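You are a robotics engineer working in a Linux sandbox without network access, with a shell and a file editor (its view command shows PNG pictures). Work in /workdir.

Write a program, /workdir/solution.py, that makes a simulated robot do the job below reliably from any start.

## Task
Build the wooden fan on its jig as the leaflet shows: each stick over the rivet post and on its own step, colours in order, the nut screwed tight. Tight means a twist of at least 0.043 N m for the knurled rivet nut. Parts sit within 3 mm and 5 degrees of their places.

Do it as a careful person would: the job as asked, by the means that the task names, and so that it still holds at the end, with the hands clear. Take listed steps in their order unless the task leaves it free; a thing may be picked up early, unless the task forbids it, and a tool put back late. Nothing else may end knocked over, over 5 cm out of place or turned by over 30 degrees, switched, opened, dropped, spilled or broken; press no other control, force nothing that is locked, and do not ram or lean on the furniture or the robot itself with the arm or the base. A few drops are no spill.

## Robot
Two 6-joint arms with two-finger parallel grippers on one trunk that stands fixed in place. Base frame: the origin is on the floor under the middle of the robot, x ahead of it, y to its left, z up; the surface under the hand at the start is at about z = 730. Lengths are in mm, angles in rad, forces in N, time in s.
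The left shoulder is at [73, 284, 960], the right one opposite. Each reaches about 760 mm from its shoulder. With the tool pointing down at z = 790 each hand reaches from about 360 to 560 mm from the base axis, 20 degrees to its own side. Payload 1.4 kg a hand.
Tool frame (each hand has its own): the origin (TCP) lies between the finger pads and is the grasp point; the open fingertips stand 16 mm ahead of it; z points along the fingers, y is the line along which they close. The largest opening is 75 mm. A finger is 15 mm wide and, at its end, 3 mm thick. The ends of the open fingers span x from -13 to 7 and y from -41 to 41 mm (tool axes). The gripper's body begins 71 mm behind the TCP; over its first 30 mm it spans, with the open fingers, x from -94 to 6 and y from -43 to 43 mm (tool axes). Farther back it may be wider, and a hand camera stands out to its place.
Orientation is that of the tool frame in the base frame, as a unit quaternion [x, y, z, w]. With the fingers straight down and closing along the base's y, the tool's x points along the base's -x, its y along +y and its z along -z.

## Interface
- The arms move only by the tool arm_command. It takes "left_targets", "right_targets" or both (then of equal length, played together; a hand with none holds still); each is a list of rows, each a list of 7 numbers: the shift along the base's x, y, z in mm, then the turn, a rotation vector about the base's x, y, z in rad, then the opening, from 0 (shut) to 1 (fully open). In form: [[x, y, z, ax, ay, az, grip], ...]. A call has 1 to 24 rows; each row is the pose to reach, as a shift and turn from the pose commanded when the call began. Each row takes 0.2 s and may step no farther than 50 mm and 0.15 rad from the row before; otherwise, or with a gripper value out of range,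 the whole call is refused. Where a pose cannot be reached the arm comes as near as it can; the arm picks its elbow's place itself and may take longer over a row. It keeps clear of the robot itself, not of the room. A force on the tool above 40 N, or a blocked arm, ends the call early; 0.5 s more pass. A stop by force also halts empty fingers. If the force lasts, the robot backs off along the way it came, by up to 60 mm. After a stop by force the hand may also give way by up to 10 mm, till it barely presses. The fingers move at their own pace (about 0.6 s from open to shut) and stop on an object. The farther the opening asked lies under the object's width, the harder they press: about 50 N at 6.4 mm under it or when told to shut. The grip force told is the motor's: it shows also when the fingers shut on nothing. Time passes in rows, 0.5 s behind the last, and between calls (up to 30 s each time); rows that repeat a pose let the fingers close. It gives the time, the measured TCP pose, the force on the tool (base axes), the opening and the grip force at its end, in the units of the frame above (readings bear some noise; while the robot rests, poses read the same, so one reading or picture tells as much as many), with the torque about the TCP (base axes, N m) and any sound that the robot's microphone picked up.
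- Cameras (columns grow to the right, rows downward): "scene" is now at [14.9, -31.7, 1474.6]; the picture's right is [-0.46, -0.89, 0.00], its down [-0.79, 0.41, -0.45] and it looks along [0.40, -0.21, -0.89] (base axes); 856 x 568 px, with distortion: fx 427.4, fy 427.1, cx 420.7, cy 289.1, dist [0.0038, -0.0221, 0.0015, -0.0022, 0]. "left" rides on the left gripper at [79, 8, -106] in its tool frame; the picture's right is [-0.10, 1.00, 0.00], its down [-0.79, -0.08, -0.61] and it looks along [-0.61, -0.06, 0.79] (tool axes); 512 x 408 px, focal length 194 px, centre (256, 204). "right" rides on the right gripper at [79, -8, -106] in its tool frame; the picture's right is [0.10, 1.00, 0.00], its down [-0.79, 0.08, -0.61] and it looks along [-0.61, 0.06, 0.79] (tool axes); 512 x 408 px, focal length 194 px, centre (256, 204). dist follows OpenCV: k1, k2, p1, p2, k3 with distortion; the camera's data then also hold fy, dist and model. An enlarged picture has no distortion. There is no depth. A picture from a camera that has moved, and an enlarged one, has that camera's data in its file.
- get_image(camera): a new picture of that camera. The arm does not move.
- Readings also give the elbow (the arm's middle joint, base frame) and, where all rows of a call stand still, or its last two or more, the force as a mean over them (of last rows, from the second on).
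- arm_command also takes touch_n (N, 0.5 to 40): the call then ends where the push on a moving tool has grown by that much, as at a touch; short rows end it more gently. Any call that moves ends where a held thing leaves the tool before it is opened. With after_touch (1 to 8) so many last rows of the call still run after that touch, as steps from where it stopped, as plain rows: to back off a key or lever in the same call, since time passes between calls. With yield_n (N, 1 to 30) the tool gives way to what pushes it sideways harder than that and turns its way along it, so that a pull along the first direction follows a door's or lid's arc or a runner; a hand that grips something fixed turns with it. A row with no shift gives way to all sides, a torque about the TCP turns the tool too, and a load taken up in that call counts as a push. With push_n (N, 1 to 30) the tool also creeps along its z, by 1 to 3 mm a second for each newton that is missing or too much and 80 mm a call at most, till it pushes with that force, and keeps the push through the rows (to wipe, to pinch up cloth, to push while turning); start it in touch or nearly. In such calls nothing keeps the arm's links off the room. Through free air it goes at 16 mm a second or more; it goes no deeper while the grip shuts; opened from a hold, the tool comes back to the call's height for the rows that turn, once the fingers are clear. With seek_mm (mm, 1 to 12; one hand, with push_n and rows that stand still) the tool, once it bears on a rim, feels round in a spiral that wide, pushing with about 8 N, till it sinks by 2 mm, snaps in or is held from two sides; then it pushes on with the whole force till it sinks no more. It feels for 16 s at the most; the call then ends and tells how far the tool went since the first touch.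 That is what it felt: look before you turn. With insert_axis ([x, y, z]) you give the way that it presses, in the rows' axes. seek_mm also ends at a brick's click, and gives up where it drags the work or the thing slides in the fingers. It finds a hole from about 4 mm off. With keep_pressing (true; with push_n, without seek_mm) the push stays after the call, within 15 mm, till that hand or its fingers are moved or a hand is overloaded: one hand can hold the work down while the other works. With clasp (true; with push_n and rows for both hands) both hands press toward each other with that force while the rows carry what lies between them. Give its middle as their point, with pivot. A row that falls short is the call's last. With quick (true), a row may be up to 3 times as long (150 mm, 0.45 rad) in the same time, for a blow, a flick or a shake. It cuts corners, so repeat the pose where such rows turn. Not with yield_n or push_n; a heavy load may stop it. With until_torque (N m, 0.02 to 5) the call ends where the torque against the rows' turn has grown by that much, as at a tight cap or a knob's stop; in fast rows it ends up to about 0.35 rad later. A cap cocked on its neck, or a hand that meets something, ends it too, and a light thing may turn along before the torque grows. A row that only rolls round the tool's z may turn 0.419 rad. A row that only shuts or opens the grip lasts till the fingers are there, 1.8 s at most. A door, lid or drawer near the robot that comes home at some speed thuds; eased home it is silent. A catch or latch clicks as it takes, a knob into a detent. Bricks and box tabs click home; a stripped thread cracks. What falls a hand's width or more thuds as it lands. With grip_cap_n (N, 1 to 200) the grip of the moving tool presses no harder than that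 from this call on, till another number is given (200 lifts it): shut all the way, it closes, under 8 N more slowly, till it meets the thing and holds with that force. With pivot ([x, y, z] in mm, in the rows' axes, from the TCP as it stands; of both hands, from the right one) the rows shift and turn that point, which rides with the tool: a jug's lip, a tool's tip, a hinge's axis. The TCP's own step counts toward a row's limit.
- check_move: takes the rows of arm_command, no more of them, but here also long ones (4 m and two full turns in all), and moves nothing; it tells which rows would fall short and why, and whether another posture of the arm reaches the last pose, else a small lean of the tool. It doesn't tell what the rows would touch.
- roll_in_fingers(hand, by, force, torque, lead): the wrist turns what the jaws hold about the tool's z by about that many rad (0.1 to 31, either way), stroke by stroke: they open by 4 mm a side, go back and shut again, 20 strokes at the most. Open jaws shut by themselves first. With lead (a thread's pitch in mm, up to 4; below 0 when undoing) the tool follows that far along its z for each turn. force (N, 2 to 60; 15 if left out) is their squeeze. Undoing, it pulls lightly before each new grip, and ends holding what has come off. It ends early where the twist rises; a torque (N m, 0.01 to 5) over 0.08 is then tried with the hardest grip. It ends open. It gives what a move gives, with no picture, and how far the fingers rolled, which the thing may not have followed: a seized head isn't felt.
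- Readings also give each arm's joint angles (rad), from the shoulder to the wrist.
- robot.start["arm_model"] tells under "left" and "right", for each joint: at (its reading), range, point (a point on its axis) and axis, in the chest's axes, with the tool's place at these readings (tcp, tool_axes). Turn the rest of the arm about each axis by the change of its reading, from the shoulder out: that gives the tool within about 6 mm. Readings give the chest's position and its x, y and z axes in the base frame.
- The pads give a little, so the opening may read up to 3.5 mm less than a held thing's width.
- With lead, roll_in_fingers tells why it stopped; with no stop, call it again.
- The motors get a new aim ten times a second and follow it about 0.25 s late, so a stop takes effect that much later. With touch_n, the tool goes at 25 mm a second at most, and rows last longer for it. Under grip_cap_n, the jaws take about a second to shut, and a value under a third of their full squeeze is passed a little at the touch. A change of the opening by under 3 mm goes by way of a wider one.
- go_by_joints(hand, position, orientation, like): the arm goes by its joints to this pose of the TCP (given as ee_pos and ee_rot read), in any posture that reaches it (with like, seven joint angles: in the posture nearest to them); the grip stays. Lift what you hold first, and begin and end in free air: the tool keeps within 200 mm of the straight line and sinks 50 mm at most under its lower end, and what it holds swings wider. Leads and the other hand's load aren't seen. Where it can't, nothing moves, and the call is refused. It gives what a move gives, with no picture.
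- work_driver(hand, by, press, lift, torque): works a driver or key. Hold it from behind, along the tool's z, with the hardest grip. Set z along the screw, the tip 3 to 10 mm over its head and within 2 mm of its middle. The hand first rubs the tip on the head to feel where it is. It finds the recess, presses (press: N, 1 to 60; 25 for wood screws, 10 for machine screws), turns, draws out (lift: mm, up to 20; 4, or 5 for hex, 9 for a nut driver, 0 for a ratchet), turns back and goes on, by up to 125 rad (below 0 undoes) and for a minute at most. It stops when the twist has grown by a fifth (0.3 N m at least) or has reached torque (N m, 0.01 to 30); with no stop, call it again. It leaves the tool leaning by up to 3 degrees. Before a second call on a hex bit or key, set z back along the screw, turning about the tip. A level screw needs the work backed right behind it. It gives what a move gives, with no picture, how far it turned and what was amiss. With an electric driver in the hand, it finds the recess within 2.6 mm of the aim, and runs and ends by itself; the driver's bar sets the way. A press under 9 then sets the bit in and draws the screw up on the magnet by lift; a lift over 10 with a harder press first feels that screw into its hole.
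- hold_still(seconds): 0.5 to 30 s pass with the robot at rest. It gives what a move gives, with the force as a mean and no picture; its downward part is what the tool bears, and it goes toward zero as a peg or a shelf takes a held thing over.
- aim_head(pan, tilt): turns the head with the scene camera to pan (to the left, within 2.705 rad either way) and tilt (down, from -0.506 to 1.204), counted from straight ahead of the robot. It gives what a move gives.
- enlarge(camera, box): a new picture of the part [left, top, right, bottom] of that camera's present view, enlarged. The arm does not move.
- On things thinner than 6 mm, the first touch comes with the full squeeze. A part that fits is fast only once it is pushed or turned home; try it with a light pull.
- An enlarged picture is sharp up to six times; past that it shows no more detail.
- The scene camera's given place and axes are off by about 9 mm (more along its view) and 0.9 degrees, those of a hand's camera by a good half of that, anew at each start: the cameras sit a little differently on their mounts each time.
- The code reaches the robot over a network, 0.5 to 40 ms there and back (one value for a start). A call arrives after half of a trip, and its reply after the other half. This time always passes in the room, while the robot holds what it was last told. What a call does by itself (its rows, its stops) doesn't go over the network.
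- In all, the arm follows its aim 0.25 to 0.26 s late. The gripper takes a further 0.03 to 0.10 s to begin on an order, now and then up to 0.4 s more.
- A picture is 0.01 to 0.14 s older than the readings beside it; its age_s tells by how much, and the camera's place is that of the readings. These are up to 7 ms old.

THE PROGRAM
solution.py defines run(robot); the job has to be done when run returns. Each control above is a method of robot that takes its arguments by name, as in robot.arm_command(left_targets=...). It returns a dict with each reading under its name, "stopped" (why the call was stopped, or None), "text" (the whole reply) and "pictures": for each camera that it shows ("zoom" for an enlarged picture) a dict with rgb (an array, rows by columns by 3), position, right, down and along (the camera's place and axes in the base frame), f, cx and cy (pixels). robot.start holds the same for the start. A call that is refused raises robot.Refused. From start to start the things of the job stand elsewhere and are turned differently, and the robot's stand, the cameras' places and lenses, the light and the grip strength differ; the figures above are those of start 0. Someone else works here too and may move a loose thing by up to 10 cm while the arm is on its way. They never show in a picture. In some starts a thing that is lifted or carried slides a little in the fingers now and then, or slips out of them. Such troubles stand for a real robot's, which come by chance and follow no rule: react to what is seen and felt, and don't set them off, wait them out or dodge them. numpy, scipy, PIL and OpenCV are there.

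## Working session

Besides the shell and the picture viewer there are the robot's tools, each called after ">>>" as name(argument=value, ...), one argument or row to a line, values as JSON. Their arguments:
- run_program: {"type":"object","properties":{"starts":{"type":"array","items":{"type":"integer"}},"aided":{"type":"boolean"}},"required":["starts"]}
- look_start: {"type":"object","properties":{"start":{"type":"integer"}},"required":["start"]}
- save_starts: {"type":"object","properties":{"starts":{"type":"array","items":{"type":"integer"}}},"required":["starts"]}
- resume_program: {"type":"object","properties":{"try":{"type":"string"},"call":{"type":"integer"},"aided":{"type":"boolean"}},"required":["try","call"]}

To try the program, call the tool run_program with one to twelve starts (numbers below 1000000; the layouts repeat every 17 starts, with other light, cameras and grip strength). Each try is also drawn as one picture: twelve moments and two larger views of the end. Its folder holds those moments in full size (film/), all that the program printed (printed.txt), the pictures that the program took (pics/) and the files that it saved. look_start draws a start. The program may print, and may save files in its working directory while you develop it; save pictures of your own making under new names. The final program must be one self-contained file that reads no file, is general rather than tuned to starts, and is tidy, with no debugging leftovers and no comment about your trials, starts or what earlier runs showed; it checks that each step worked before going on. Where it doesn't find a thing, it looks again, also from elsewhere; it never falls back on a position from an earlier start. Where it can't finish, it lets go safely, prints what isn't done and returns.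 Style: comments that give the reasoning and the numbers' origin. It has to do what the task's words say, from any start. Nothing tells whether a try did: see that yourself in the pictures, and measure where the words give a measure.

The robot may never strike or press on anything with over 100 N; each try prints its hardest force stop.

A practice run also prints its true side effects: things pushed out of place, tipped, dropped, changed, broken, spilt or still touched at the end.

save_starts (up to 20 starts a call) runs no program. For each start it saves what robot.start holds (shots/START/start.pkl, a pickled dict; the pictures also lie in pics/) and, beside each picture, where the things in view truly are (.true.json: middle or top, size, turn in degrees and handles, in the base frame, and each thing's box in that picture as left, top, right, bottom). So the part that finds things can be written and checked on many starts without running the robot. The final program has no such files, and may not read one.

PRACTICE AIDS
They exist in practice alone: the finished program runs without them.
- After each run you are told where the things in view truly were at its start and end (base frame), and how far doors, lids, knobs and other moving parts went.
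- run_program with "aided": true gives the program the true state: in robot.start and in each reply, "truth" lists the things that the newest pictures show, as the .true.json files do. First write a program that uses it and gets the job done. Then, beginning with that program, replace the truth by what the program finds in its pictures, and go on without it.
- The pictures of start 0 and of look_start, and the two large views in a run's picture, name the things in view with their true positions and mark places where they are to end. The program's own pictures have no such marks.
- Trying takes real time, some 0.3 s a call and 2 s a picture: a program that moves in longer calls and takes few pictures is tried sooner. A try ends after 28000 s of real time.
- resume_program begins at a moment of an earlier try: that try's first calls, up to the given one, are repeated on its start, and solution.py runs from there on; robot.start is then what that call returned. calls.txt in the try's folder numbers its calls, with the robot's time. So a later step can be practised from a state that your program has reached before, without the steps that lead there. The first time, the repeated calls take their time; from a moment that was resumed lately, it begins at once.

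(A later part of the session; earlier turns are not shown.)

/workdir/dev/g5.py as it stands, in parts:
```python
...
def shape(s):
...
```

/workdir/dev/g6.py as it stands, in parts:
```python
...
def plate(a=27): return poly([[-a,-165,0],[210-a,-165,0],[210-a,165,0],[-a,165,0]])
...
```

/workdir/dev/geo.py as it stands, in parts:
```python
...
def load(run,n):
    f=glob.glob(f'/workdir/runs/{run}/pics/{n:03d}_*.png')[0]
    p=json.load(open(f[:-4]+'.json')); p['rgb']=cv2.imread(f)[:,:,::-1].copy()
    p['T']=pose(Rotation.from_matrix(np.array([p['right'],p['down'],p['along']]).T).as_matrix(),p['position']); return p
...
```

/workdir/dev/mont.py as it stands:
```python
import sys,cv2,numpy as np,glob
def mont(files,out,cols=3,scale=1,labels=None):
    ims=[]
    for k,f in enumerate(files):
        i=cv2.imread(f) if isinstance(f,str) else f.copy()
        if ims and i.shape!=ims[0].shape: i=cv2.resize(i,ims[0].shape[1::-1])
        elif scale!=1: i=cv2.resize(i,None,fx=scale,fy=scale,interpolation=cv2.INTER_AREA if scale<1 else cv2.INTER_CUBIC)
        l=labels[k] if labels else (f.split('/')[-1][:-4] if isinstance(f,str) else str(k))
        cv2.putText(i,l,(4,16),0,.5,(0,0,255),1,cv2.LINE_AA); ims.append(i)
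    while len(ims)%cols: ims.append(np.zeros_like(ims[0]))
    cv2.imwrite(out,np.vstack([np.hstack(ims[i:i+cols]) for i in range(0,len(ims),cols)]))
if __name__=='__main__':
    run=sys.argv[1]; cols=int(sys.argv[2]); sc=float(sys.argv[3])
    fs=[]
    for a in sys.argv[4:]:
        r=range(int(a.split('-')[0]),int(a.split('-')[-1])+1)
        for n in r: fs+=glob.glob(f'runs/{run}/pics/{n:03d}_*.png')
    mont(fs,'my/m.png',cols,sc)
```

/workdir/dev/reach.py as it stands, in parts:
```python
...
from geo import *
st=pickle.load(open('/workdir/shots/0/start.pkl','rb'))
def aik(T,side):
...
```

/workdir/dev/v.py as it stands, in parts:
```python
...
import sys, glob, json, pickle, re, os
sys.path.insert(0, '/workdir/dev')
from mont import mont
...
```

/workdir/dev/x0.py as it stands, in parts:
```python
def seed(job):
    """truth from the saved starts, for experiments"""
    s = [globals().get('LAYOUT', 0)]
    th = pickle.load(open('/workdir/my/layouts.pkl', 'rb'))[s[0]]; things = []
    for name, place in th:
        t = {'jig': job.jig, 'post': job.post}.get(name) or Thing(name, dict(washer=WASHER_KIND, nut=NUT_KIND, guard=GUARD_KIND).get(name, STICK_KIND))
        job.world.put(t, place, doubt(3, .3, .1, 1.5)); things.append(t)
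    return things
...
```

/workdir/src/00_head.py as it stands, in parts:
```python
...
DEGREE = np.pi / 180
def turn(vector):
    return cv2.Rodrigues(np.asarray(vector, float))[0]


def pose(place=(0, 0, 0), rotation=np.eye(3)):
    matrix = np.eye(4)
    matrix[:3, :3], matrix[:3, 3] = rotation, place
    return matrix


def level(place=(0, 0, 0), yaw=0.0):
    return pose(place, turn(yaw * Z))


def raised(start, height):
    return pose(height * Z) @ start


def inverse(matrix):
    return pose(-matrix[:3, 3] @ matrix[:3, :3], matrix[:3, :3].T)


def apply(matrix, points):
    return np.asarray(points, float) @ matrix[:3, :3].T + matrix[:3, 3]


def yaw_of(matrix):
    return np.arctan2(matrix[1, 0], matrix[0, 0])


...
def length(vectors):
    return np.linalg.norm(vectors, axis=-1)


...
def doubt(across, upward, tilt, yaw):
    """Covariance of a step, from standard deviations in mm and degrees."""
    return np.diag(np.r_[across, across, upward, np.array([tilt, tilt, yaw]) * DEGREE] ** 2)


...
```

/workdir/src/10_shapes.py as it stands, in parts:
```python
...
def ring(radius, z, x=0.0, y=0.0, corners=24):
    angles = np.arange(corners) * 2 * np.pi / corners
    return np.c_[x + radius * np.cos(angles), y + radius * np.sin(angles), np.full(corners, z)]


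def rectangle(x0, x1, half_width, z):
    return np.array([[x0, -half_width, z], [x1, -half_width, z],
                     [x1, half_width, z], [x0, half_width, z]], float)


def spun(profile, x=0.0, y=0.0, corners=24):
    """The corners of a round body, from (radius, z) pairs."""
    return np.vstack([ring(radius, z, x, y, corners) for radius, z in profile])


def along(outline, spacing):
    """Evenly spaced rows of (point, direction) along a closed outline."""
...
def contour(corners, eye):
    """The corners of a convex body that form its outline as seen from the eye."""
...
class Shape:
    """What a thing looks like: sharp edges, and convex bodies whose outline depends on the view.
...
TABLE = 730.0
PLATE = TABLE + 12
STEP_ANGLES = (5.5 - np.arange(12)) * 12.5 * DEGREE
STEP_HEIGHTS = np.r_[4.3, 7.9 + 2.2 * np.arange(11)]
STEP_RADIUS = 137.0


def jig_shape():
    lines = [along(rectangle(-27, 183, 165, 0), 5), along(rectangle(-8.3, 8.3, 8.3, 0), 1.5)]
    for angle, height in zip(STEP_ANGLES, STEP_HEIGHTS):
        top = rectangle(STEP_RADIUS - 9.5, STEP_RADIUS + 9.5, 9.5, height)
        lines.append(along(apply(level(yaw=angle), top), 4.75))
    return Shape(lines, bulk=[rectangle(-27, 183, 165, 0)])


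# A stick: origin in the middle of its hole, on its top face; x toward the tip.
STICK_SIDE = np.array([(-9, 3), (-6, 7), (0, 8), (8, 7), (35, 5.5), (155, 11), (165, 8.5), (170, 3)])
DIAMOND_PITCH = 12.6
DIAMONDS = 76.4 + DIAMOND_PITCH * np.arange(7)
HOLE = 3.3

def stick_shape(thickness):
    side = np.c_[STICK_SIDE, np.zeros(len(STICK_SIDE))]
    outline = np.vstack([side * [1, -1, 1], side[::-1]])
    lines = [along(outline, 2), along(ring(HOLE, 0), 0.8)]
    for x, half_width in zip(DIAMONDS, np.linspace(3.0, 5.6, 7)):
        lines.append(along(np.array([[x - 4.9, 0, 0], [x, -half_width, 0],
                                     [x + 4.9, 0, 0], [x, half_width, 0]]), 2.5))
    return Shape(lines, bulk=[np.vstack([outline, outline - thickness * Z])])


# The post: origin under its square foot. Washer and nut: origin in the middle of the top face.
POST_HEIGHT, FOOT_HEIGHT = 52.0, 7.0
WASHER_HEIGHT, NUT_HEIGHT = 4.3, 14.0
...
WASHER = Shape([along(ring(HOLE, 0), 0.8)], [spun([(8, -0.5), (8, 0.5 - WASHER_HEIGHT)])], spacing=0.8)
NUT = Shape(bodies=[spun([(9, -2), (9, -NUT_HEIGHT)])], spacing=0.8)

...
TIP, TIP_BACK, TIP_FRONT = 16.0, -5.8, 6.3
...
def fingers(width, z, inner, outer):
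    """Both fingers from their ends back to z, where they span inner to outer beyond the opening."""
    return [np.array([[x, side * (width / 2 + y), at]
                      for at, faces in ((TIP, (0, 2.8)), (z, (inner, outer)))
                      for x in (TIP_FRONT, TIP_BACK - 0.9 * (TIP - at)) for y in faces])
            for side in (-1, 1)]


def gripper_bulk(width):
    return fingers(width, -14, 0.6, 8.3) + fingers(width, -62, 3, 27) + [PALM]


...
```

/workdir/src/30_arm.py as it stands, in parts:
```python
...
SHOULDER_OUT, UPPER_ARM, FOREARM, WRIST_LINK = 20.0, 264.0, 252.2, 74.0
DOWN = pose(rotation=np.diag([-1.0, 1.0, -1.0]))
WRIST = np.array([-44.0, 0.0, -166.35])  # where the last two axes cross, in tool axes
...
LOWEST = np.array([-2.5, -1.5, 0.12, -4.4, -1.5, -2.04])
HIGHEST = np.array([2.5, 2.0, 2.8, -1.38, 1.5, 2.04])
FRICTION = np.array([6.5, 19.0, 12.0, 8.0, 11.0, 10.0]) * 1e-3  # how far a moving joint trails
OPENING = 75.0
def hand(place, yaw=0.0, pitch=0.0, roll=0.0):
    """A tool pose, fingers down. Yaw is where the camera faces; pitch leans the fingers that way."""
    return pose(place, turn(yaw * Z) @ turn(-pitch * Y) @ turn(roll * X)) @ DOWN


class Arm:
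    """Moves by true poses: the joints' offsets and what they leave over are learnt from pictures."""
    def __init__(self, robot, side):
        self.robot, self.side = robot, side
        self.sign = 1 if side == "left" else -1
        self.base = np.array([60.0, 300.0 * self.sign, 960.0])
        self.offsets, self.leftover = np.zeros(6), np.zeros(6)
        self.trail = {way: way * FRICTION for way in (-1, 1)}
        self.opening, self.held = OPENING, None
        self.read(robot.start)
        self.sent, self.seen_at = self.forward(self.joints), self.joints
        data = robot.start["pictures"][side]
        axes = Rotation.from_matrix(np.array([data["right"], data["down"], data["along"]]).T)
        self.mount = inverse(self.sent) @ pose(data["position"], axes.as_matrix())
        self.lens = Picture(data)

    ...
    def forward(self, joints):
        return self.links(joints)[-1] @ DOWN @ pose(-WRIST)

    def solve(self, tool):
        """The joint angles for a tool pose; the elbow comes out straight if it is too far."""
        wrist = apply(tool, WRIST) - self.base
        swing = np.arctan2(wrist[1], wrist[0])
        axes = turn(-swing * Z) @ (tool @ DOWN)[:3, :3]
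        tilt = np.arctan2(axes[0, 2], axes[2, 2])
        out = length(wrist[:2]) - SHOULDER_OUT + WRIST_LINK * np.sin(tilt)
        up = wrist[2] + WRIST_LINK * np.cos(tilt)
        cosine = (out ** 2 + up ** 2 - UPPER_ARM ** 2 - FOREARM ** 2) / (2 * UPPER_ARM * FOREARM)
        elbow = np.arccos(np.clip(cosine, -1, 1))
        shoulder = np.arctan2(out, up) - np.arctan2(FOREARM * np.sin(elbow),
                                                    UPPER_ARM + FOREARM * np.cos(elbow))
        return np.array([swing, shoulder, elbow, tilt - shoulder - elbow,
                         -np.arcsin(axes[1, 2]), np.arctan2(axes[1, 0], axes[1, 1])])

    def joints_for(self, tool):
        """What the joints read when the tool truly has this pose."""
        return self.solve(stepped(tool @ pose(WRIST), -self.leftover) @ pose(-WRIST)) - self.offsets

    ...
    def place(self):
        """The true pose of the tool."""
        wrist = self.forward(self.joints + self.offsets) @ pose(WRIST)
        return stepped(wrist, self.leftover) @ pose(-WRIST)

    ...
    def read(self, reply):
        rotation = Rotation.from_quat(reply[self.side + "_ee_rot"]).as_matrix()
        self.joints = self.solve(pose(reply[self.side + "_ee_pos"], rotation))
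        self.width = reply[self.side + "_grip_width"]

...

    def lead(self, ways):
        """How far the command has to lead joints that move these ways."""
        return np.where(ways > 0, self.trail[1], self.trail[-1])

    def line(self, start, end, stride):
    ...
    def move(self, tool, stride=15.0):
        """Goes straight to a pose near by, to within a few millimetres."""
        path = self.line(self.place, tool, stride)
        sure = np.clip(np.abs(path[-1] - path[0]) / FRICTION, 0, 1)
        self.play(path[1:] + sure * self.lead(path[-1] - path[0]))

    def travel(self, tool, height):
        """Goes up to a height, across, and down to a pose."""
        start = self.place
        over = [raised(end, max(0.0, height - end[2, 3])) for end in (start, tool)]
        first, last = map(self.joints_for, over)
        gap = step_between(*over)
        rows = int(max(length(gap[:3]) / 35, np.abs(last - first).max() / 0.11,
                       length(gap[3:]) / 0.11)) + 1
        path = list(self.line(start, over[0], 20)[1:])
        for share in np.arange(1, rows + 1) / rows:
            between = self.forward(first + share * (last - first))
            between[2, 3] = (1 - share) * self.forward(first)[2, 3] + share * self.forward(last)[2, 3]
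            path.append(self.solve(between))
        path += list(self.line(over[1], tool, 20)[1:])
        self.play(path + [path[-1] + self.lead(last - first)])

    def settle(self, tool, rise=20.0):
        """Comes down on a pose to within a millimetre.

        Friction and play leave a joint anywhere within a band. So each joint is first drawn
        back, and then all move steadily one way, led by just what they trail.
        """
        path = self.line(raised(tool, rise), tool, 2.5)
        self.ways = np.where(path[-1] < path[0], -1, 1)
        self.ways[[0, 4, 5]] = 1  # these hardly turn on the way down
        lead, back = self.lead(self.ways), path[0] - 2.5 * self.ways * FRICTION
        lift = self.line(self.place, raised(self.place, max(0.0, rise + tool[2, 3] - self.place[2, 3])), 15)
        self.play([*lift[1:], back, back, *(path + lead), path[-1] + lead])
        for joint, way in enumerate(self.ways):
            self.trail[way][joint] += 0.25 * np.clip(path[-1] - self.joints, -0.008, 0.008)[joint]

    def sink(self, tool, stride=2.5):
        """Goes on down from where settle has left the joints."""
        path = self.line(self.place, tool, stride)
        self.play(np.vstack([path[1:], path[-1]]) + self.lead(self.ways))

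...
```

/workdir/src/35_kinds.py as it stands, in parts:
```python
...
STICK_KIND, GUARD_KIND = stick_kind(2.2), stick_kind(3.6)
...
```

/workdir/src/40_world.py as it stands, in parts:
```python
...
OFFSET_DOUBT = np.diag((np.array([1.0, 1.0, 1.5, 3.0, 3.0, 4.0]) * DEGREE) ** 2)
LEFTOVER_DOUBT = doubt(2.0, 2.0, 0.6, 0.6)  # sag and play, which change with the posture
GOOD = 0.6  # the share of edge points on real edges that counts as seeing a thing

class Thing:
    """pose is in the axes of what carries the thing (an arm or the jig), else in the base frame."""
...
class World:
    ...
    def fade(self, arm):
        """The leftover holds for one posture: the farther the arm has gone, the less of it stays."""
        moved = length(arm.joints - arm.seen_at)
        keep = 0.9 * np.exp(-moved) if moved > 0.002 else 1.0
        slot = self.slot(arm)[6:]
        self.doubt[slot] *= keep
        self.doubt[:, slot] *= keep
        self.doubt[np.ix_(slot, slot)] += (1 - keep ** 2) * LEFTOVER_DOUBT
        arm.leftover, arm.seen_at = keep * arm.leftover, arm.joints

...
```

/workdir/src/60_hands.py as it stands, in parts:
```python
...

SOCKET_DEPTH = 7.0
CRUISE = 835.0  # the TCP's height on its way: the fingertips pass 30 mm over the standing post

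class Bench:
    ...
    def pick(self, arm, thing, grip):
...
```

```bash
cd /workdir && python3 - <<'E'
import re
def sub(path, a, b, n=1):
    s=open(path).read(); assert a in s, (path,a); open(path,'w').write(s.replace(a,b) if n==0 else s.replace(a,b,n))
p='src/10_shapes.py'
sub(p,'''STEP_HEIGHTS = np.r_[4.3, 7.9 + 2.2 * np.arange(11)]
STEP_RADIUS = 137.0


def jig_shape():
    lines = [along(rectangle(-27, 183, 165, 0), 5), along(rectangle(-8.3, 8.3, 8.3, 0), 1.5)]
    for angle, height in zip(STEP_ANGLES, STEP_HEIGHTS):
        top = rectangle(STEP_RADIUS - 9.5, STEP_RADIUS + 9.5, 9.5, height)
        lines.append(along(apply(level(yaw=angle), top), 4.75))
    return Shape(lines, bulk=[rectangle(-27, 183, 165, 0)])
''','''STEP_HEIGHTS = np.r_[3.9, 7.5 + 2.2 * np.arange(11)]
PLATE_TOP = rectangle(-27.15, 182.7, 165, 0)
SOCKET_DEPTH = 8.0


def jig_shape():
    lines = [along(PLATE_TOP, 5), along(rectangle(-8.23, 8.23, 8.23, 0), 1.5)]
    for angle, height in zip(STEP_ANGLES, STEP_HEIGHTS):
        lines.append(along(apply(level(yaw=angle), rectangle(129, 146.8, 9.57, height)), 4.6))
    return Shape(lines, bulk=[slab(PLATE_TOP, PLATE - TABLE)])
''')
sub(p,'''def spun(profile''','''def slab(top, thickness):
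    return np.vstack([top, top - thickness * Z])


def spun(profile''')
sub(p,"np.array([(-9, 3), (-6, 7), (0, 8), (8, 7), (35, 5.5), (155, 11), (165, 8.5), (170, 3)])","np.array([(-9, 2.9), (-5.9, 7), (0, 8), (8.5, 6.95), (35, 5.55), (155, 11.1),\n                       (164.7, 8.4), (169.6, 2.9)])")
sub(p,"DIAMONDS = 76.4","DIAMONDS = 76.1")
sub(p,"HOLE = 3.3","HOLE = 3.25")
sub(p,"np.linspace(3.0, 5.6, 7)","np.linspace(2.9, 5.9, 7)")
sub(p,"x - 4.9","x - 4.7"); sub(p,"x + 4.9","x + 4.7")
sub(p,"bulk=[np.vstack([outline, outline - thickness * Z])]","bulk=[slab(outline, thickness)]")
s=open(p).read(); a=s.index('POST_HEIGHT, FOOT_HEIGHT ='); b=s.index('NUT = Shape')
s=s[:a]+'''POST_HEIGHT, WASHER_HEIGHT, NUT_HEIGHT = 52.4, 3.8, 14.0
FOOT = slab(rectangle(-7.7, 7.7, 7.7, SOCKET_DEPTH), SOCKET_DEPTH)
SHAFT = spun([(2.78, SOCKET_DEPTH), (2.78, POST_HEIGHT - 2.6), (1.65, POST_HEIGHT)])
POST = Shape(bodies=[FOOT, SHAFT], spacing=0.8)
WASHER = Shape([along(ring(3.4, 0), 0.8)], [spun([(8.12, -0.4), (8.12, -3.0)])], spacing=0.8)
'''+s[b:]
open(p,'w').write(s)
sub('src/60_hands.py','SOCKET_DEPTH = 7.0\n','')
sub('src/40_world.py','''        keep = 0.9 * np.exp(-moved) if moved > 0.002 else 1.0
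        slot = self.slot(arm)[6:]
        self.doubt[slot] *= keep
        self.doubt[:, slot] *= keep
        self.doubt[np.ix_(slot, slot)] += (1 - keep ** 2) * LEFTOVER_DOUBT
''','''        keep, slot = np.exp(-moved), self.slot(arm)[6:]
        self.doubt[slot] *= keep
        self.doubt[:, slot] *= keep
        self.doubt[np.ix_(slot, slot)] += (1 - keep ** 2) * LEFTOVER_DOUBT + (moved > 0.002) * PLAY_DOUBT
''')
sub('src/40_world.py','''# sag and play, which change with the posture
''','''# sag, which changes with the posture
PLAY_DOUBT = doubt(0.4, 0.4, 0.15, 0.15)  # play, which changes with any move
''')
E
cat > src/50_plan.py <<'E'


# ------------------------------------------------------------------------------------------
# Choosing the arm and the grip. Costs are in made-up units; 1 is "a little awkward".
# ------------------------------------------------------------------------------------------

CRUISE = 835.0  # the TCP's height on its way: the fingertips pass 30 mm over the standing post
STAND = np.array([[-300, -430, 0], [140, 430, 893]], float)  # what the shoulders are mounted on
CAMERA_BOX = np.array([[x, y, z] for x in (60, 105) for y in (-30, 30) for z in (-85, -130)], float)


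def gap(points, corners):
    """How near the points come to the upright box round these corners."""
    outside = np.maximum(corners.min(axis=0) - points, points - corners.max(axis=0))
    return length(np.maximum(outside, 0)).min()


def strain(arm, tool):
    """Grows as the joints near their limits on the way down to a pose; endless beyond them."""
    ends = [tool, raised(tool, max(CRUISE - tool[2, 3], 25))]
    joints = np.array([arm.joints_for(end) for end in ends])
    room = np.minimum(joints - LOWEST, HIGHEST - joints).min(axis=0)
    hand_points = apply(tool, np.vstack([CAMERA_BOX, *gripper_bulk(30)]))
    if room.min() < 0.04 or gap(hand_points, STAND) < 12:
        return np.inf
    return np.sum((0.25 / room) ** 2 / (1 + 0.15 / room))


def crowding(points, obstacles):
    """Grows as the points come within 12 mm of obstacles, given as (pose, corners)."""
    gaps = np.array([gap(apply(inverse(place), points), corners) for place, corners in obstacles])
    return np.sum(np.clip(12 - gaps, 0, None) ** 2) / 8


def choose_grip(arm, kind, start, goals, obstacles):
    """The (cost, grip, goal) with which an arm best takes a part from start to one of the goals.

    goals lists (cost, pose).
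    """
    tips = np.vstack(fingers(kind.width + 19, 0, 0, 6))
    picks = [(cost + strain(arm, start @ grip), grip) for cost, grip in kind.grips]
    best = (np.inf, None, None)
    for cost, grip in sorted(picks, key=lambda pick: pick[0]):
        if cost >= best[0]:
            break
        cost += crowding(apply(start @ grip, tips), obstacles)
        for extra, goal in goals:
            total = cost + extra + strain(arm, goal @ grip)
            if total < best[0]:
                best = (total, grip, goal)
    return best
E
cat > my/p1.py <<'E'
import sys; sys.path.insert(0,'/workdir/dev')
from v import *
import time
class R: pass
L=pickle.load(open('/workdir/my/layouts.pkl','rb'))
r=R(); r.start=pickle.load(open('/workdir/shots/0/start.pkl','rb'))
arms=[Arm(r,'left'),Arm(r,'right')]
G={}
for k in (STICK_KIND,GUARD_KIND):
    k.grips=[]
    for y in (0,180):
        for p in (0,-8,8,16,24):
            for ro in (0,-5,5,-10,10,-15,15):
                g=k.grip(y*DEGREE,p*DEGREE,ro*DEGREE); k.grips.append((y/30+(p/12)**2+(ro/7)**2,g)); G[id(g)]=(y,p,ro)
cols=['guard','red','orange','yellow','green','blue']
for s in range(17):
    jig=[p for n,p in L[s] if n=='jig'][0]; out=[]
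    for k,c in enumerate(cols):
        kind=GUARD_KIND if c=='guard' else STICK_KIND
        th=sorted([p for n,p in L[s] if n==c],key=lambda p:-p[1,3]); opts=[]
        for order in ((0,1),(1,0)):
            tot=0; txt=''
            for i,st in zip(order,(k,11-k)):
                goal=jig@level((STEP_HEIGHTS[st]+2)*Z,STEP_ANGLES[st])
                b=min([(choose_grip(a,kind,th[i],[(0,goal)],[]),a.side[0]) for a in arms],key=lambda x:x[0][0])
                tot+=min(b[0][0],99); txt+=f"{st}{b[1]}{'' if b[1]=='lr'[i] else '*'}{b[0][0]:.0f}"+(str(G[id(b[0][1])]).replace(' ','') if b[0][1] is not None and any(G[id(b[0][1])]) else '')+' '
            opts.append((tot,txt))
        out.append(min(opts)[1])
    print(s,'| '.join(out))
E
python3 my/p1.py
```

```text
0 0r1 11r*12(180,16,-10) | 1l5(0,-8,-5) 10r1 | 2l5(0,-8,-10) 9r1 | 3l11(0,16,-15) 8r1 | 4linf 7r1(0,0,5) | 5l10(0,24,-15) 6r1 
1 0r1 11l1(0,8,0) | 1l1 10r1 | 2l1 9r1 | 3l1 8r1 | 4l1 7r1 | 5l1 6r1 
2 0l2 11r1 | 1l1 10r1 | 2l1 9r1 | 3l4(0,8,0) 8r2(0,0,5) | 4r4(0,8,10) 7l6(0,16,10) | 5l2(0,8,-5) 6r1(0,8,0) 
3 0l1 11r8(180,8,5) | 1r4(0,0,10) 10l2(0,-8,0) | 2l*2(0,16,0) 9l2(0,-8,0) | 3r3(0,-8,0) 8l1 | 4r8(180,8,-5) 7l1 | 5l*3(0,16,5) 6l1 
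4 0r1 11l3(0,16,0) | 1l2(0,-8,0) 10r1 | 2l1 9r1 | 3l1 8r1 | 4l2(0,8,0) 7r2(0,0,5) | 5l1(0,8,0) 6r1 
5 0l1 11r2(0,-8,0) | 1l1 10r2 | 2l1 9r2(0,0,5) | 3l3(0,8,0) 8r2(0,0,5) | 4l6(0,16,10) 7r3(0,0,10) | 5l2(0,8,0) 6r3(0,8,5) 
6 0r2(0,-8,0) 11l5(0,16,0) | 1r1 10l3(0,8,-5) | 2r1 9l2(0,0,-5) | 3r2 8l4 | 4l11(180,16,-10) 7r5(0,16,10) | 5r2(0,8,0) 6l3(0,-8,0) 
7 0l2 11r1 | 1l1 10r1 | 2l1 9r1 | 3l4 8r2(0,0,5) | 4r4(0,8,10) 7l6(0,16,10) | 5l2(0,8,-5) 6r1(0,8,0) 
8 0r1 11l3(0,16,0) | 1l2 10r1 | 2l1 9r1 | 3l2 8r1 | 4l2(0,0,-5) 7r1 | 5l2(0,8,-5) 6r1 
9 0l2 11r1 | 1l1 10r1 | 2l1 9r1 | 3l4(0,8,0) 8r1(0,0,5) | 4r3(0,8,5) 7l6(0,16,10) | 5l2(0,8,-5) 6r1(0,8,0) 
10 0l4(0,-8,0) 11r1 | 1l3(0,-8,-5) 10r1 | 2l4(0,0,-10) 9r1 | 3linf 8r2(0,0,5) | 4linf 7r4(0,8,10) | 5r1 6l7(0,24,-5) 
11 0r1 11l8(0,24,10) | 1l3(0,-8,0) 10r1 | 2l3(0,-8,-5) 9r1 | 3l5(0,8,-10) 8r1 | 4r1(0,0,5) 7l6(0,24,-5) | 5l5(0,16,-10) 6r1 
12 0r1 11l5(0,24,0) | 1l2(0,-8,0) 10r1 | 2l2(0,0,-5) 9r1 | 3l3(0,8,-5) 8r1 | 4r2(0,0,5) 7l6(0,24,0) | 5l3(0,16,-5) 6r1 
13 0l4(0,-8,-5) 11r1 | 1l4(0,0,-10) 10r1 | 2l6(0,0,-15) 9r1 | 3l19(180,-8,10) 8r1 | 4linf 7r2(0,8,5) | 5l8(0,24,-10) 6r1 
14 0l2(0,-8,0) 11r1 | 1l1 10r1 | 2l1 9r1 | 3l2 8r1 | 4l3(0,8,0) 7r2(0,0,5) | 5l2(0,8,-5) 6r1 
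15 0r1(0,8,0) 11r*16(180,8,-15) | 1r1 10linf | 2linf 9r1 | 3linf 8r3(0,8,5) | 4linf 7r5(0,16,10) | 5r1 6linf 
16 0r1 11l2(0,8,0) | 1r1 10l2(0,8,0) | 2l1 9r1 | 3l1 8r1 | 4l2 7r1(0,0,5) | 5l1 6r1 
```

```bash
cd /workdir && python3 - <<'E'
import pickle
s=pickle.load(open('shots/0/start.pkl','rb'))
print([(j['range']) for j in s['arm_model']['right']['joints']] if 'joints' in s['arm_model']['right'] else s['arm_model']['right'])
print(s.keys())
E
cat > src/35_kinds.py <<'E'


# ------------------------------------------------------------------------------------------
# The kinds of parts, and how each is held.
# ------------------------------------------------------------------------------------------

class Kind:
    """A kind of part; lengths are in its own axes.

    bottom: the z of its underside. at, middle: the x and z where the pads bear. width: how wide
    it is there. ends: how low the fingertips go. folds: in how many turns about z it fits its place.
    """

    def __init__(self, shape, bottom, width=0.0, at=0.0, middle=0.0, ends=0.0, folds=1):
        self.shape, self.bottom, self.width, self.folds = shape, bottom, width, folds
        self.at, self.middle, self.ends = at, middle, ends
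        self.corners = np.vstack(shape.bulk)
        if folds == 1:
            # Leaning the hand buys reach. Turned round, it sees the hole only between its fingers.
            ways = [(yaw / 25, yaw, pitch, roll) for yaw in (0, 180) for pitch in (-8, 0, 8, 16)
                    for roll in range(-15, 16, 5)]
        else:
            ways = [(0, yaw, pitch, 0) for yaw in range(0, 360, 15) for pitch in (0, 8, 16, 24)]
        extra, _, pitches, self.rolls = np.array(ways).T
        self.costs = extra + (pitches / 11) ** 2 + (self.rolls / 7) ** 2
        self.grips = np.array([self.grip(*angles) for angles in np.array(ways)[:, 1:] * DEGREE])

    def grip(self, yaw, pitch, roll):
        """The tool's pose in the part's axes."""
        end_width, slope = TIP_FRONT - TIP_BACK, np.tan(max(pitch, 1e-3))
        # A leaning finger meets the part only near the front corner of its end.
        depth = self.middle - self.ends
        behind = (min(depth / slope, end_width) - depth * slope) / 2
        corner = [-behind, 0, self.ends + end_width * np.sin(max(-pitch, 0))]
        return (level(self.at * X, yaw) @ pose(self.middle * Z, turn(roll * X)) @ pose(-self.middle * Z)
                @ hand(corner, 0, pitch) @ pose([-TIP_FRONT, 0, -TIP]))


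def stick_kind(thickness):
    # Held at its narrow waist, the fingers stay clear of the rack's rail and near the hole.
    return Kind(stick_shape(thickness), -thickness, 11.0, 35.0, -thickness / 2, -thickness - 2.5)


JIG_KIND = Kind(jig_shape(), TABLE - PLATE)
STICK_KIND, GUARD_KIND = stick_kind(2.2), stick_kind(3.6)
POST_KIND = Kind(POST, 0.0, 5.8, 0.0, POST_HEIGHT - 10, POST_HEIGHT - 17, folds=4)
WASHER_KIND = Kind(WASHER, -WASHER_HEIGHT, 16.0, 0.0, -1.9, -WASHER_HEIGHT - 1, folds=24)
NUT_KIND = Kind(NUT, -NUT_HEIGHT, 18.0, 0.0, -6.0, 3 - NUT_HEIGHT, folds=24)
E
cat > src/50_plan.py <<'E'


# ------------------------------------------------------------------------------------------
# Choosing the arm and the grip. Costs have no unit; 1 is "a little awkward".
# ------------------------------------------------------------------------------------------

CRUISE = 835.0  # the TCP's height on its way: the fingertips pass 30 mm over the standing post
STAND = np.array([[-300, -430, 0], [140, 430, 893]], float)  # what the shoulders are mounted on
CAMERA_BOX = np.array([[x, y, z] for x in (60, 105) for y in (-30, 30) for z in (-85, -130)], float)
HANDOVER = 4.0  # the cost of laying a part down and taking it up anew


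def gaps(places, points, corners):
    """How near points that ride on each of many poses come to the upright box round the corners."""
    points = points @ np.swapaxes(places[..., :3, :3], -1, -2) + places[..., None, :3, 3]
    outside = np.maximum(corners.min(axis=0) - points, points - corners.max(axis=0))
    return length(np.maximum(outside, 0)).min(axis=-1)


def clearances(places, points, obstacles):
    """The gaps to each of the obstacles, which are given as (pose, corners)."""
    return np.array([gaps(inverse(place) @ places, points, corners) for place, corners in obstacles])


def strain(arm, tools):
    """Grows as the joints near their limits on the way down to these poses; endless beyond them."""
    over = tools.copy()
    over[..., 2, 3] = np.maximum(tools[..., 2, 3] + 25, CRUISE)
    joints = arm.solve(np.array([tools, over])) - arm.offsets
    room = np.minimum(joints - LOWEST, HIGHEST - joints).min(axis=0)
    possible = (room.min(axis=-1) > 0.04) & (gaps(tools, CAMERA_BOX, STAND) > 12)
    room = np.maximum(room, 0.04)
    return np.where(possible, np.sum(0.06 / room / (room + 0.15), axis=-1), np.inf)


def lies_flat(kind, places):
    """Whether a thin part has no room under it; on a rack it lies 6 mm higher than the plate."""
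    return (places[..., 2, 3] + kind.bottom < PLATE + 3) & (kind.ends < kind.bottom)


def taking(arm, kind, places):
    """The cost of each grip on a part at these places. A rolled hand can't reach a flat floor."""
    askew = lies_flat(kind, places)[..., None] & (kind.rolls != 0)
    return np.where(askew, np.inf, kind.costs + strain(arm, places[..., None, :, :] @ kind.grips))


def free_spots(kind, obstacles, between):
    """Poses on the table, within this range of y, where a part can lie with room for the fingers."""
    yaws = np.arange(0, 360, 15 if kind.folds == 1 else 360) * DEGREE
    spots = np.array([level([x, y, TABLE - kind.bottom], yaw) @ pose(-kind.at * X)
                      for x in range(210, 460, 30) for y in np.arange(*between, 40) for yaw in yaws])
    outline = along(contour(kind.corners, 1000 * Z), 12)[:, :3]
    table = gaps(spots, outline, STAND) > 50
    return spots[table & (clearances(spots, outline, obstacles).min(axis=0) > 25)]


def plan(arms, thing, goals, jig, obstacles, between):
    """How best to get a part to one of the goals: (cost, arm, grip, goal, whether that is all).

    Where no grip serves both ends, the goal is a spot on the table from which another does.
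    """
    kind = thing.kind
    tips = np.vstack(fingers(kind.width + 19, 0, 0, 6))
    near = clearances(thing.pose @ kind.grips, tips, obstacles)
    crowding = np.sum(np.clip(12 - near, 0, None) ** 2, axis=0) / 12
    take = np.array([taking(arm, kind, thing.pose) + crowding for arm in arms])[:, None]
    tools = jig @ goals[:, None] @ kind.grips
    # Facing along the fan, the camera has the whole jig in view. Its -x is where the tool faces.
    facing = (1 + tools[..., :3, 0] @ jig[:3, 0]) * (kind.folds > 1)
    put = np.array([strain(arm, tools) + facing for arm in arms])
    options = [(take + put, goals, True)]
    spots = free_spots(kind, obstacles, between) if (take + put).min() > HANDOVER + 2 else []
    if len(spots):
        again = np.array([taking(arm, kind, spots) for arm in arms])
        onward = (again + put.min(axis=1, keepdims=True)).min(axis=(0, 2))
        lay = np.array([strain(arm, spots[:, None] @ kind.grips) for arm in arms])
        options.append((take + lay + onward[:, None] + HANDOVER, spots, False))
    costs, ends, direct = min(options, key=lambda option: option[0].min())
    arm, end, grip = np.unravel_index(np.argmin(costs), costs.shape)
    return costs.min(), arms[arm], kind.grips[grip], ends[end], direct
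E
python3 - <<'E'
def sub(path, a, b, n=1):
    s=open(path).read(); assert a in s, (path,a); open(path,'w').write(s.replace(a,b,n))
p='/workdir/src/30_arm.py'
s=open(p).read(); a=s.index('    def solve(self'); b=s.index('    def joints_for')
s=s[:a]+'''    def solve(self, tools):
        """The joint angles for a tool pose, or for many; the elbow comes out straight if too far."""
        x, y, z = np.moveaxis(tools[..., :3, :3] @ WRIST + tools[..., :3, 3] - self.base, -1, 0)
        swing = np.arctan2(y, x)
        east, north, upward = np.moveaxis((tools @ DOWN)[..., :3, :3], (-2, -1), (0, 1))
        outward = np.cos(swing) * east + np.sin(swing) * north
        sideways = np.cos(swing) * north - np.sin(swing) * east
        tilt = np.arctan2(outward[2], upward[2])
        out = np.hypot(x, y) - SHOULDER_OUT + WRIST_LINK * np.sin(tilt)
        up = z + WRIST_LINK * np.cos(tilt)
        cosine = (out ** 2 + up ** 2 - UPPER_ARM ** 2 - FOREARM ** 2) / (2 * UPPER_ARM * FOREARM)
        elbow = np.arccos(np.clip(cosine, -1, 1))
        shoulder = np.arctan2(out, up) - np.arctan2(FOREARM * np.sin(elbow),
                                                    UPPER_ARM + FOREARM * np.cos(elbow))
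        return np.stack([swing, shoulder, elbow, tilt - shoulder - elbow,
                         -np.arcsin(np.clip(sideways[2], -1, 1)),
                         np.arctan2(sideways[0], sideways[1])], axis=-1)

'''+s[b:]
open(p,'w').write(s)
sub(p,"        self.trail = {way: way * FRICTION for way in (-1, 1)}\n","        self.landings = np.zeros((0, 3, 6))  # of each: the joints, their ways, their added trail\n")
sub(p,'''    def lead(self, ways):
        """How far the command has to lead joints that move these ways."""
        return np.where(ways > 0, self.trail[1], self.trail[-1])
''','''    def lead(self, joints, ways):
        """How far the command has to lead joints that move these ways, as met in like postures."""
        postures, went, added = self.landings.transpose(1, 0, 2)
        weights = np.exp(-(length(postures - joints)[:, None] / 0.5) ** 2) * np.where(went == ways, 1, 0.1)
        return ways * FRICTION + np.sum(weights * added, axis=0) / (weights.sum(axis=0) + 0.5)
''')
sub(p,"sure * self.lead(path[-1] - path[0]))","sure * self.lead(path[-1], np.sign(path[-1] - path[0])))")
sub(p,"[path[-1] + self.lead(last - first)]","[path[-1] + self.lead(path[-1], np.sign(last - first))]")
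sub(p,"lead, back = self.lead(self.ways), path[0] - 2.5 * self.ways * FRICTION","lead, back = self.lead(path[-1], self.ways), path[0] - 3.2 * self.ways * FRICTION")
sub(p,'''        for joint, way in enumerate(self.ways):
            self.trail[way][joint] += 0.25 * np.clip(path[-1] - self.joints, -0.008, 0.008)[joint]
''','''        added = np.clip(path[-1] + lead - self.joints - self.ways * FRICTION, -0.015, 0.015)
        self.landings = np.vstack([self.landings, [[self.joints, self.ways, added]]])
''')
sub(p,"+ self.lead(self.ways))","+ self.lead(path[-1], self.ways))")
sub(p,"[6.5, 19.0, 12.0, 8.0, 11.0, 10.0]","[5.5, 16.0, 9.5, 7.5, 8.5, 8.0]")
E
cat > my/p1.py <<'E'
import sys; sys.path.insert(0,'/workdir/dev')
from v import *
import time
class R: pass
L=pickle.load(open('/workdir/my/layouts.pkl','rb'))
r=R(); r.start=pickle.load(open('/workdir/shots/0/start.pkl','rb'))
arms=[Arm(r,'left'),Arm(r,'right')]
q=arms[0].joints; assert abs(arms[0].solve(arms[0].forward(q+.1))-q-.1).max()<1e-6
cols=['guard','red','orange','yellow','green','blue']
RACK=slab(rectangle(-20,181,70,-2),20)
def desc(g): 
    y=abs(yaw_of(g@DOWN))>1; return ('R' if y else '')+('' if abs(g[2,2])>.9999 else f"({np.degrees(np.arcsin(g[0,2]))*(-1 if y else 1):.0f},{np.degrees(np.arcsin(g[2,1])):.0f})")
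t0=time.time()
for s in range(17):
    jig=[p for n,p in L[s] if n=='jig'][0]; out=[]
    obs=[(jig,JIG_KIND.corners)]+[(p,slab(rectangle(-20,181,70,-10),20)) for n,p in L[s] if n in cols]+[(p,NUT_KIND.corners) for n,p in L[s] if n=='nut']
    ys=[p[1,3] for n,p in L[s]]
    for k,c in enumerate(cols):
        kind=GUARD_KIND if c=='guard' else STICK_KIND
        th=sorted([p for n,p in L[s] if n==c],key=lambda p:-p[1,3]); opts=[]
        for order in ((0,1),(1,0)):
            tot=0; txt=''
            for i,st in zip(order,(k,11-k)):
                goal=level((STEP_HEIGHTS[st]+2)*Z,STEP_ANGLES[st]); t=Thing(c,kind); t.pose=th[i]
                cost,a,g,e,d=plan(arms,t,goal[None],jig,obs[:1]+obs[1:],(min(ys),max(ys)))
                tot+=min(cost,99); txt+=f"{st}{a.side[0]}{cost:.0f}{desc(g)}"+('' if d else f'>{e[0,3]:.0f},{e[1,3]:.0f},{yaw_of(e)/DEGREE:.0f}')+' '
            opts.append((tot,txt))
        out.append(min(opts)[1])
    print(s,'| '.join(out))
print(time.time()-t0)
E
python3 my/p1.py
```

```text
{'at': [-1.02748, 0.01274, 0.0, 1.67203, 1.45281, 1.57359, -1.01718], 'range': [[-2.58309, 3.01942], [-1.53589, 2.05949], [0.0, 0.0], [0.03491, 3.05433], [-1.53589, 1.53589], [0.03491, 3.10669], [-2.05949, 2.05949]], 'point': [[60.0, -300.0, -40.9], [70.4, -317.1, 0.0], [70.4, -317.1, 0.0], [72.1, -320.0, 264.0], [201.5, -534.2, 295.7], [222.0, -568.3, 221.9], [201.6, -534.6, 186.4]], 'axis': [[0.0, 0.0, 1.0], [0.856, 0.517, 0.0], [0.0, 0.0, 0.0], [0.856, 0.517, 0.0], [0.856, 0.517, 0.0], [-0.517, 0.856, -0.0039], [-0.0004, -0.0048, -1.0]], 'slides': [False, False, False, False, False, False, False], 'tcp': [157.5, -534.8, 55.4], 'tool_axes': [[-0.9999, 0.0104, 0.0003], [0.0104, 0.9999, -0.0048], [-0.0004, -0.0048, -1.0]]}
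dict_keys(['stopped', 'text', 'time_s', 'left_ee_pos', 'left_ee_rot', 'left_wrist_force', 'left_torque', 'left_grip_width', 'left_gripper_force', 'left_joint angles', 'left_elbow', 'right_ee_pos', 'right_ee_rot', 'right_wrist_force', 'right_torque', 'right_grip_width', 'right_gripper_force', 'right_joint angles', 'right_elbow', 'chest position', 'chest axes', 'head pan, tilt', 'pictures', 'arm_model'])
0 0r21 11l29(16,0)>240,-153,-90 | 1r21 10l26(16,0)>240,-153,-90 | 2r12 9l20(16,0)>240,-153,-90 | 3r17 8l26(16,0)>240,-153,-90 | 4r14(8,0) 7l22(16,0)>240,-153,-90 | 5r17 6l29(16,0)>240,-153,-90 
1 0r21 11l22(8,0) | 1l18 10r21 | 2l12 9r12 | 3l18 8r17 | 4l14 7r14 | 5l22 6r17 
2 0l22 11r22 | 1l18 10r21 | 2l12 9r12 | 3l20(8,0) 8r19 | 4r30(8,10) 7l32(16,10) | 5l23(8,0) 6r18(8,0) 
3 0l21 11r31R(16,0) | 1l18 10r30R(16,0) | 2l14(16,0) 9l13(-8,0) | 3r20(-8,0) 8l18 | 4l14 7r23R(8,0) | 5l20(16,0) 6l22 
4 0r21 11l23(16,0) | 1l19(-8,0) 10r21 | 2l12 9r12 | 3l18 8r18 | 4l15(8,0) 7r17(8,0) | 5l22(8,0) 6r17 
5 0l22 11r23(-8,0) | 1l18 10r22 | 2l13 9r13 | 3l19(8,0) 8r20(8,0) | 4l28(-8,5)>282,162,-60 7r29(0,5) | 5l22(8,0) 6r20(16,0) 
6 0r23(-8,0) 11l25(16,0) | 1r22 10l21(16,0) | 2r12 9l16(16,0) | 3r18 8l21 | 4r24(8,5) 7l35(0,10)>266,443,15 | 5r18(8,0) 6l23(-8,0) 
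7 0l22 11r22 | 1l18 10r21 | 2l12 9r12 | 3l21 8r19 | 4r30(8,10) 7l33(16,10) | 5l23(8,0) 6r18(8,0) 
8 0r21 11l23(16,0) | 1l18 10r21 | 2l12 9r12 | 3l18 8r17 | 4l15(8,0) 7r14 | 5r17 6l24(16,0) 
9 0l22 11r22 | 1l18 10r21 | 2l12 9r12 | 3l20(8,0) 8r18 | 4r22(8,5) 7l32(16,10) | 5l23(8,0) 6r18(8,0) 
10 0l24(-8,0) 11r21 | 1l23>252,-20,-60 10r21 | 2l17>252,-20,-60 9r12 | 3r20(8,0) 8l26(16,0)>252,-100,-60 | 4r30(8,10) 7l36(8,10)>252,-60,-60 | 5l27>252,-20,-60 6r17 
11 0l41R(8,5) 11r21 | 1l20(-8,0) 10r21 | 2l19(0,-5) 9r12 | 3l32(8,-10) 8r17 | 4l32R(-8,10) 7r14 | 5l40R(-8,5) 6r17 
12 0l25(-8,0) 11r21 | 1l18 10r21 | 2l17 9r12 | 3l23>222,-72,-60 8r18 | 4r15(8,0) 7l21(8,0)>222,-72,-60 | 5l26>222,-72,-60 6r17 
13 0l26>245,8,-45 11r21 | 1l22>245,8,-45 10r21 | 2r12 9l17>245,8,-45 | 3r18 8l22>245,8,-45 | 4l20(8,0)>245,-32,-45 7r21(0,5) | 5l26>245,8,-45 6r17 
14 0l23(-8,0) 11r21 | 1l18 10r21 | 2l12 9r12 | 3l18 8r18 | 4l16(8,0) 7r21(0,5) | 5l22(8,0) 6r17 
15 0r22(8,0) 11l27(8,0)>222,-74,-60 | 1l23>222,-74,-60 10r21 | 2l17>222,-74,-60 9r12 | 3r20(16,0) 8l24(8,0)>222,-74,-60 | 4l28(16,5)>261,-150,-75 7r31(16,10) | 5l26>222,-74,-60 6r17 
16 0r21 11l23(8,0) | 1r21 10l19(8,0) | 2l12 9r12 | 3l18 8r17 | 4l15 7r15 | 5l22 6r17 
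85.82177066802979
```

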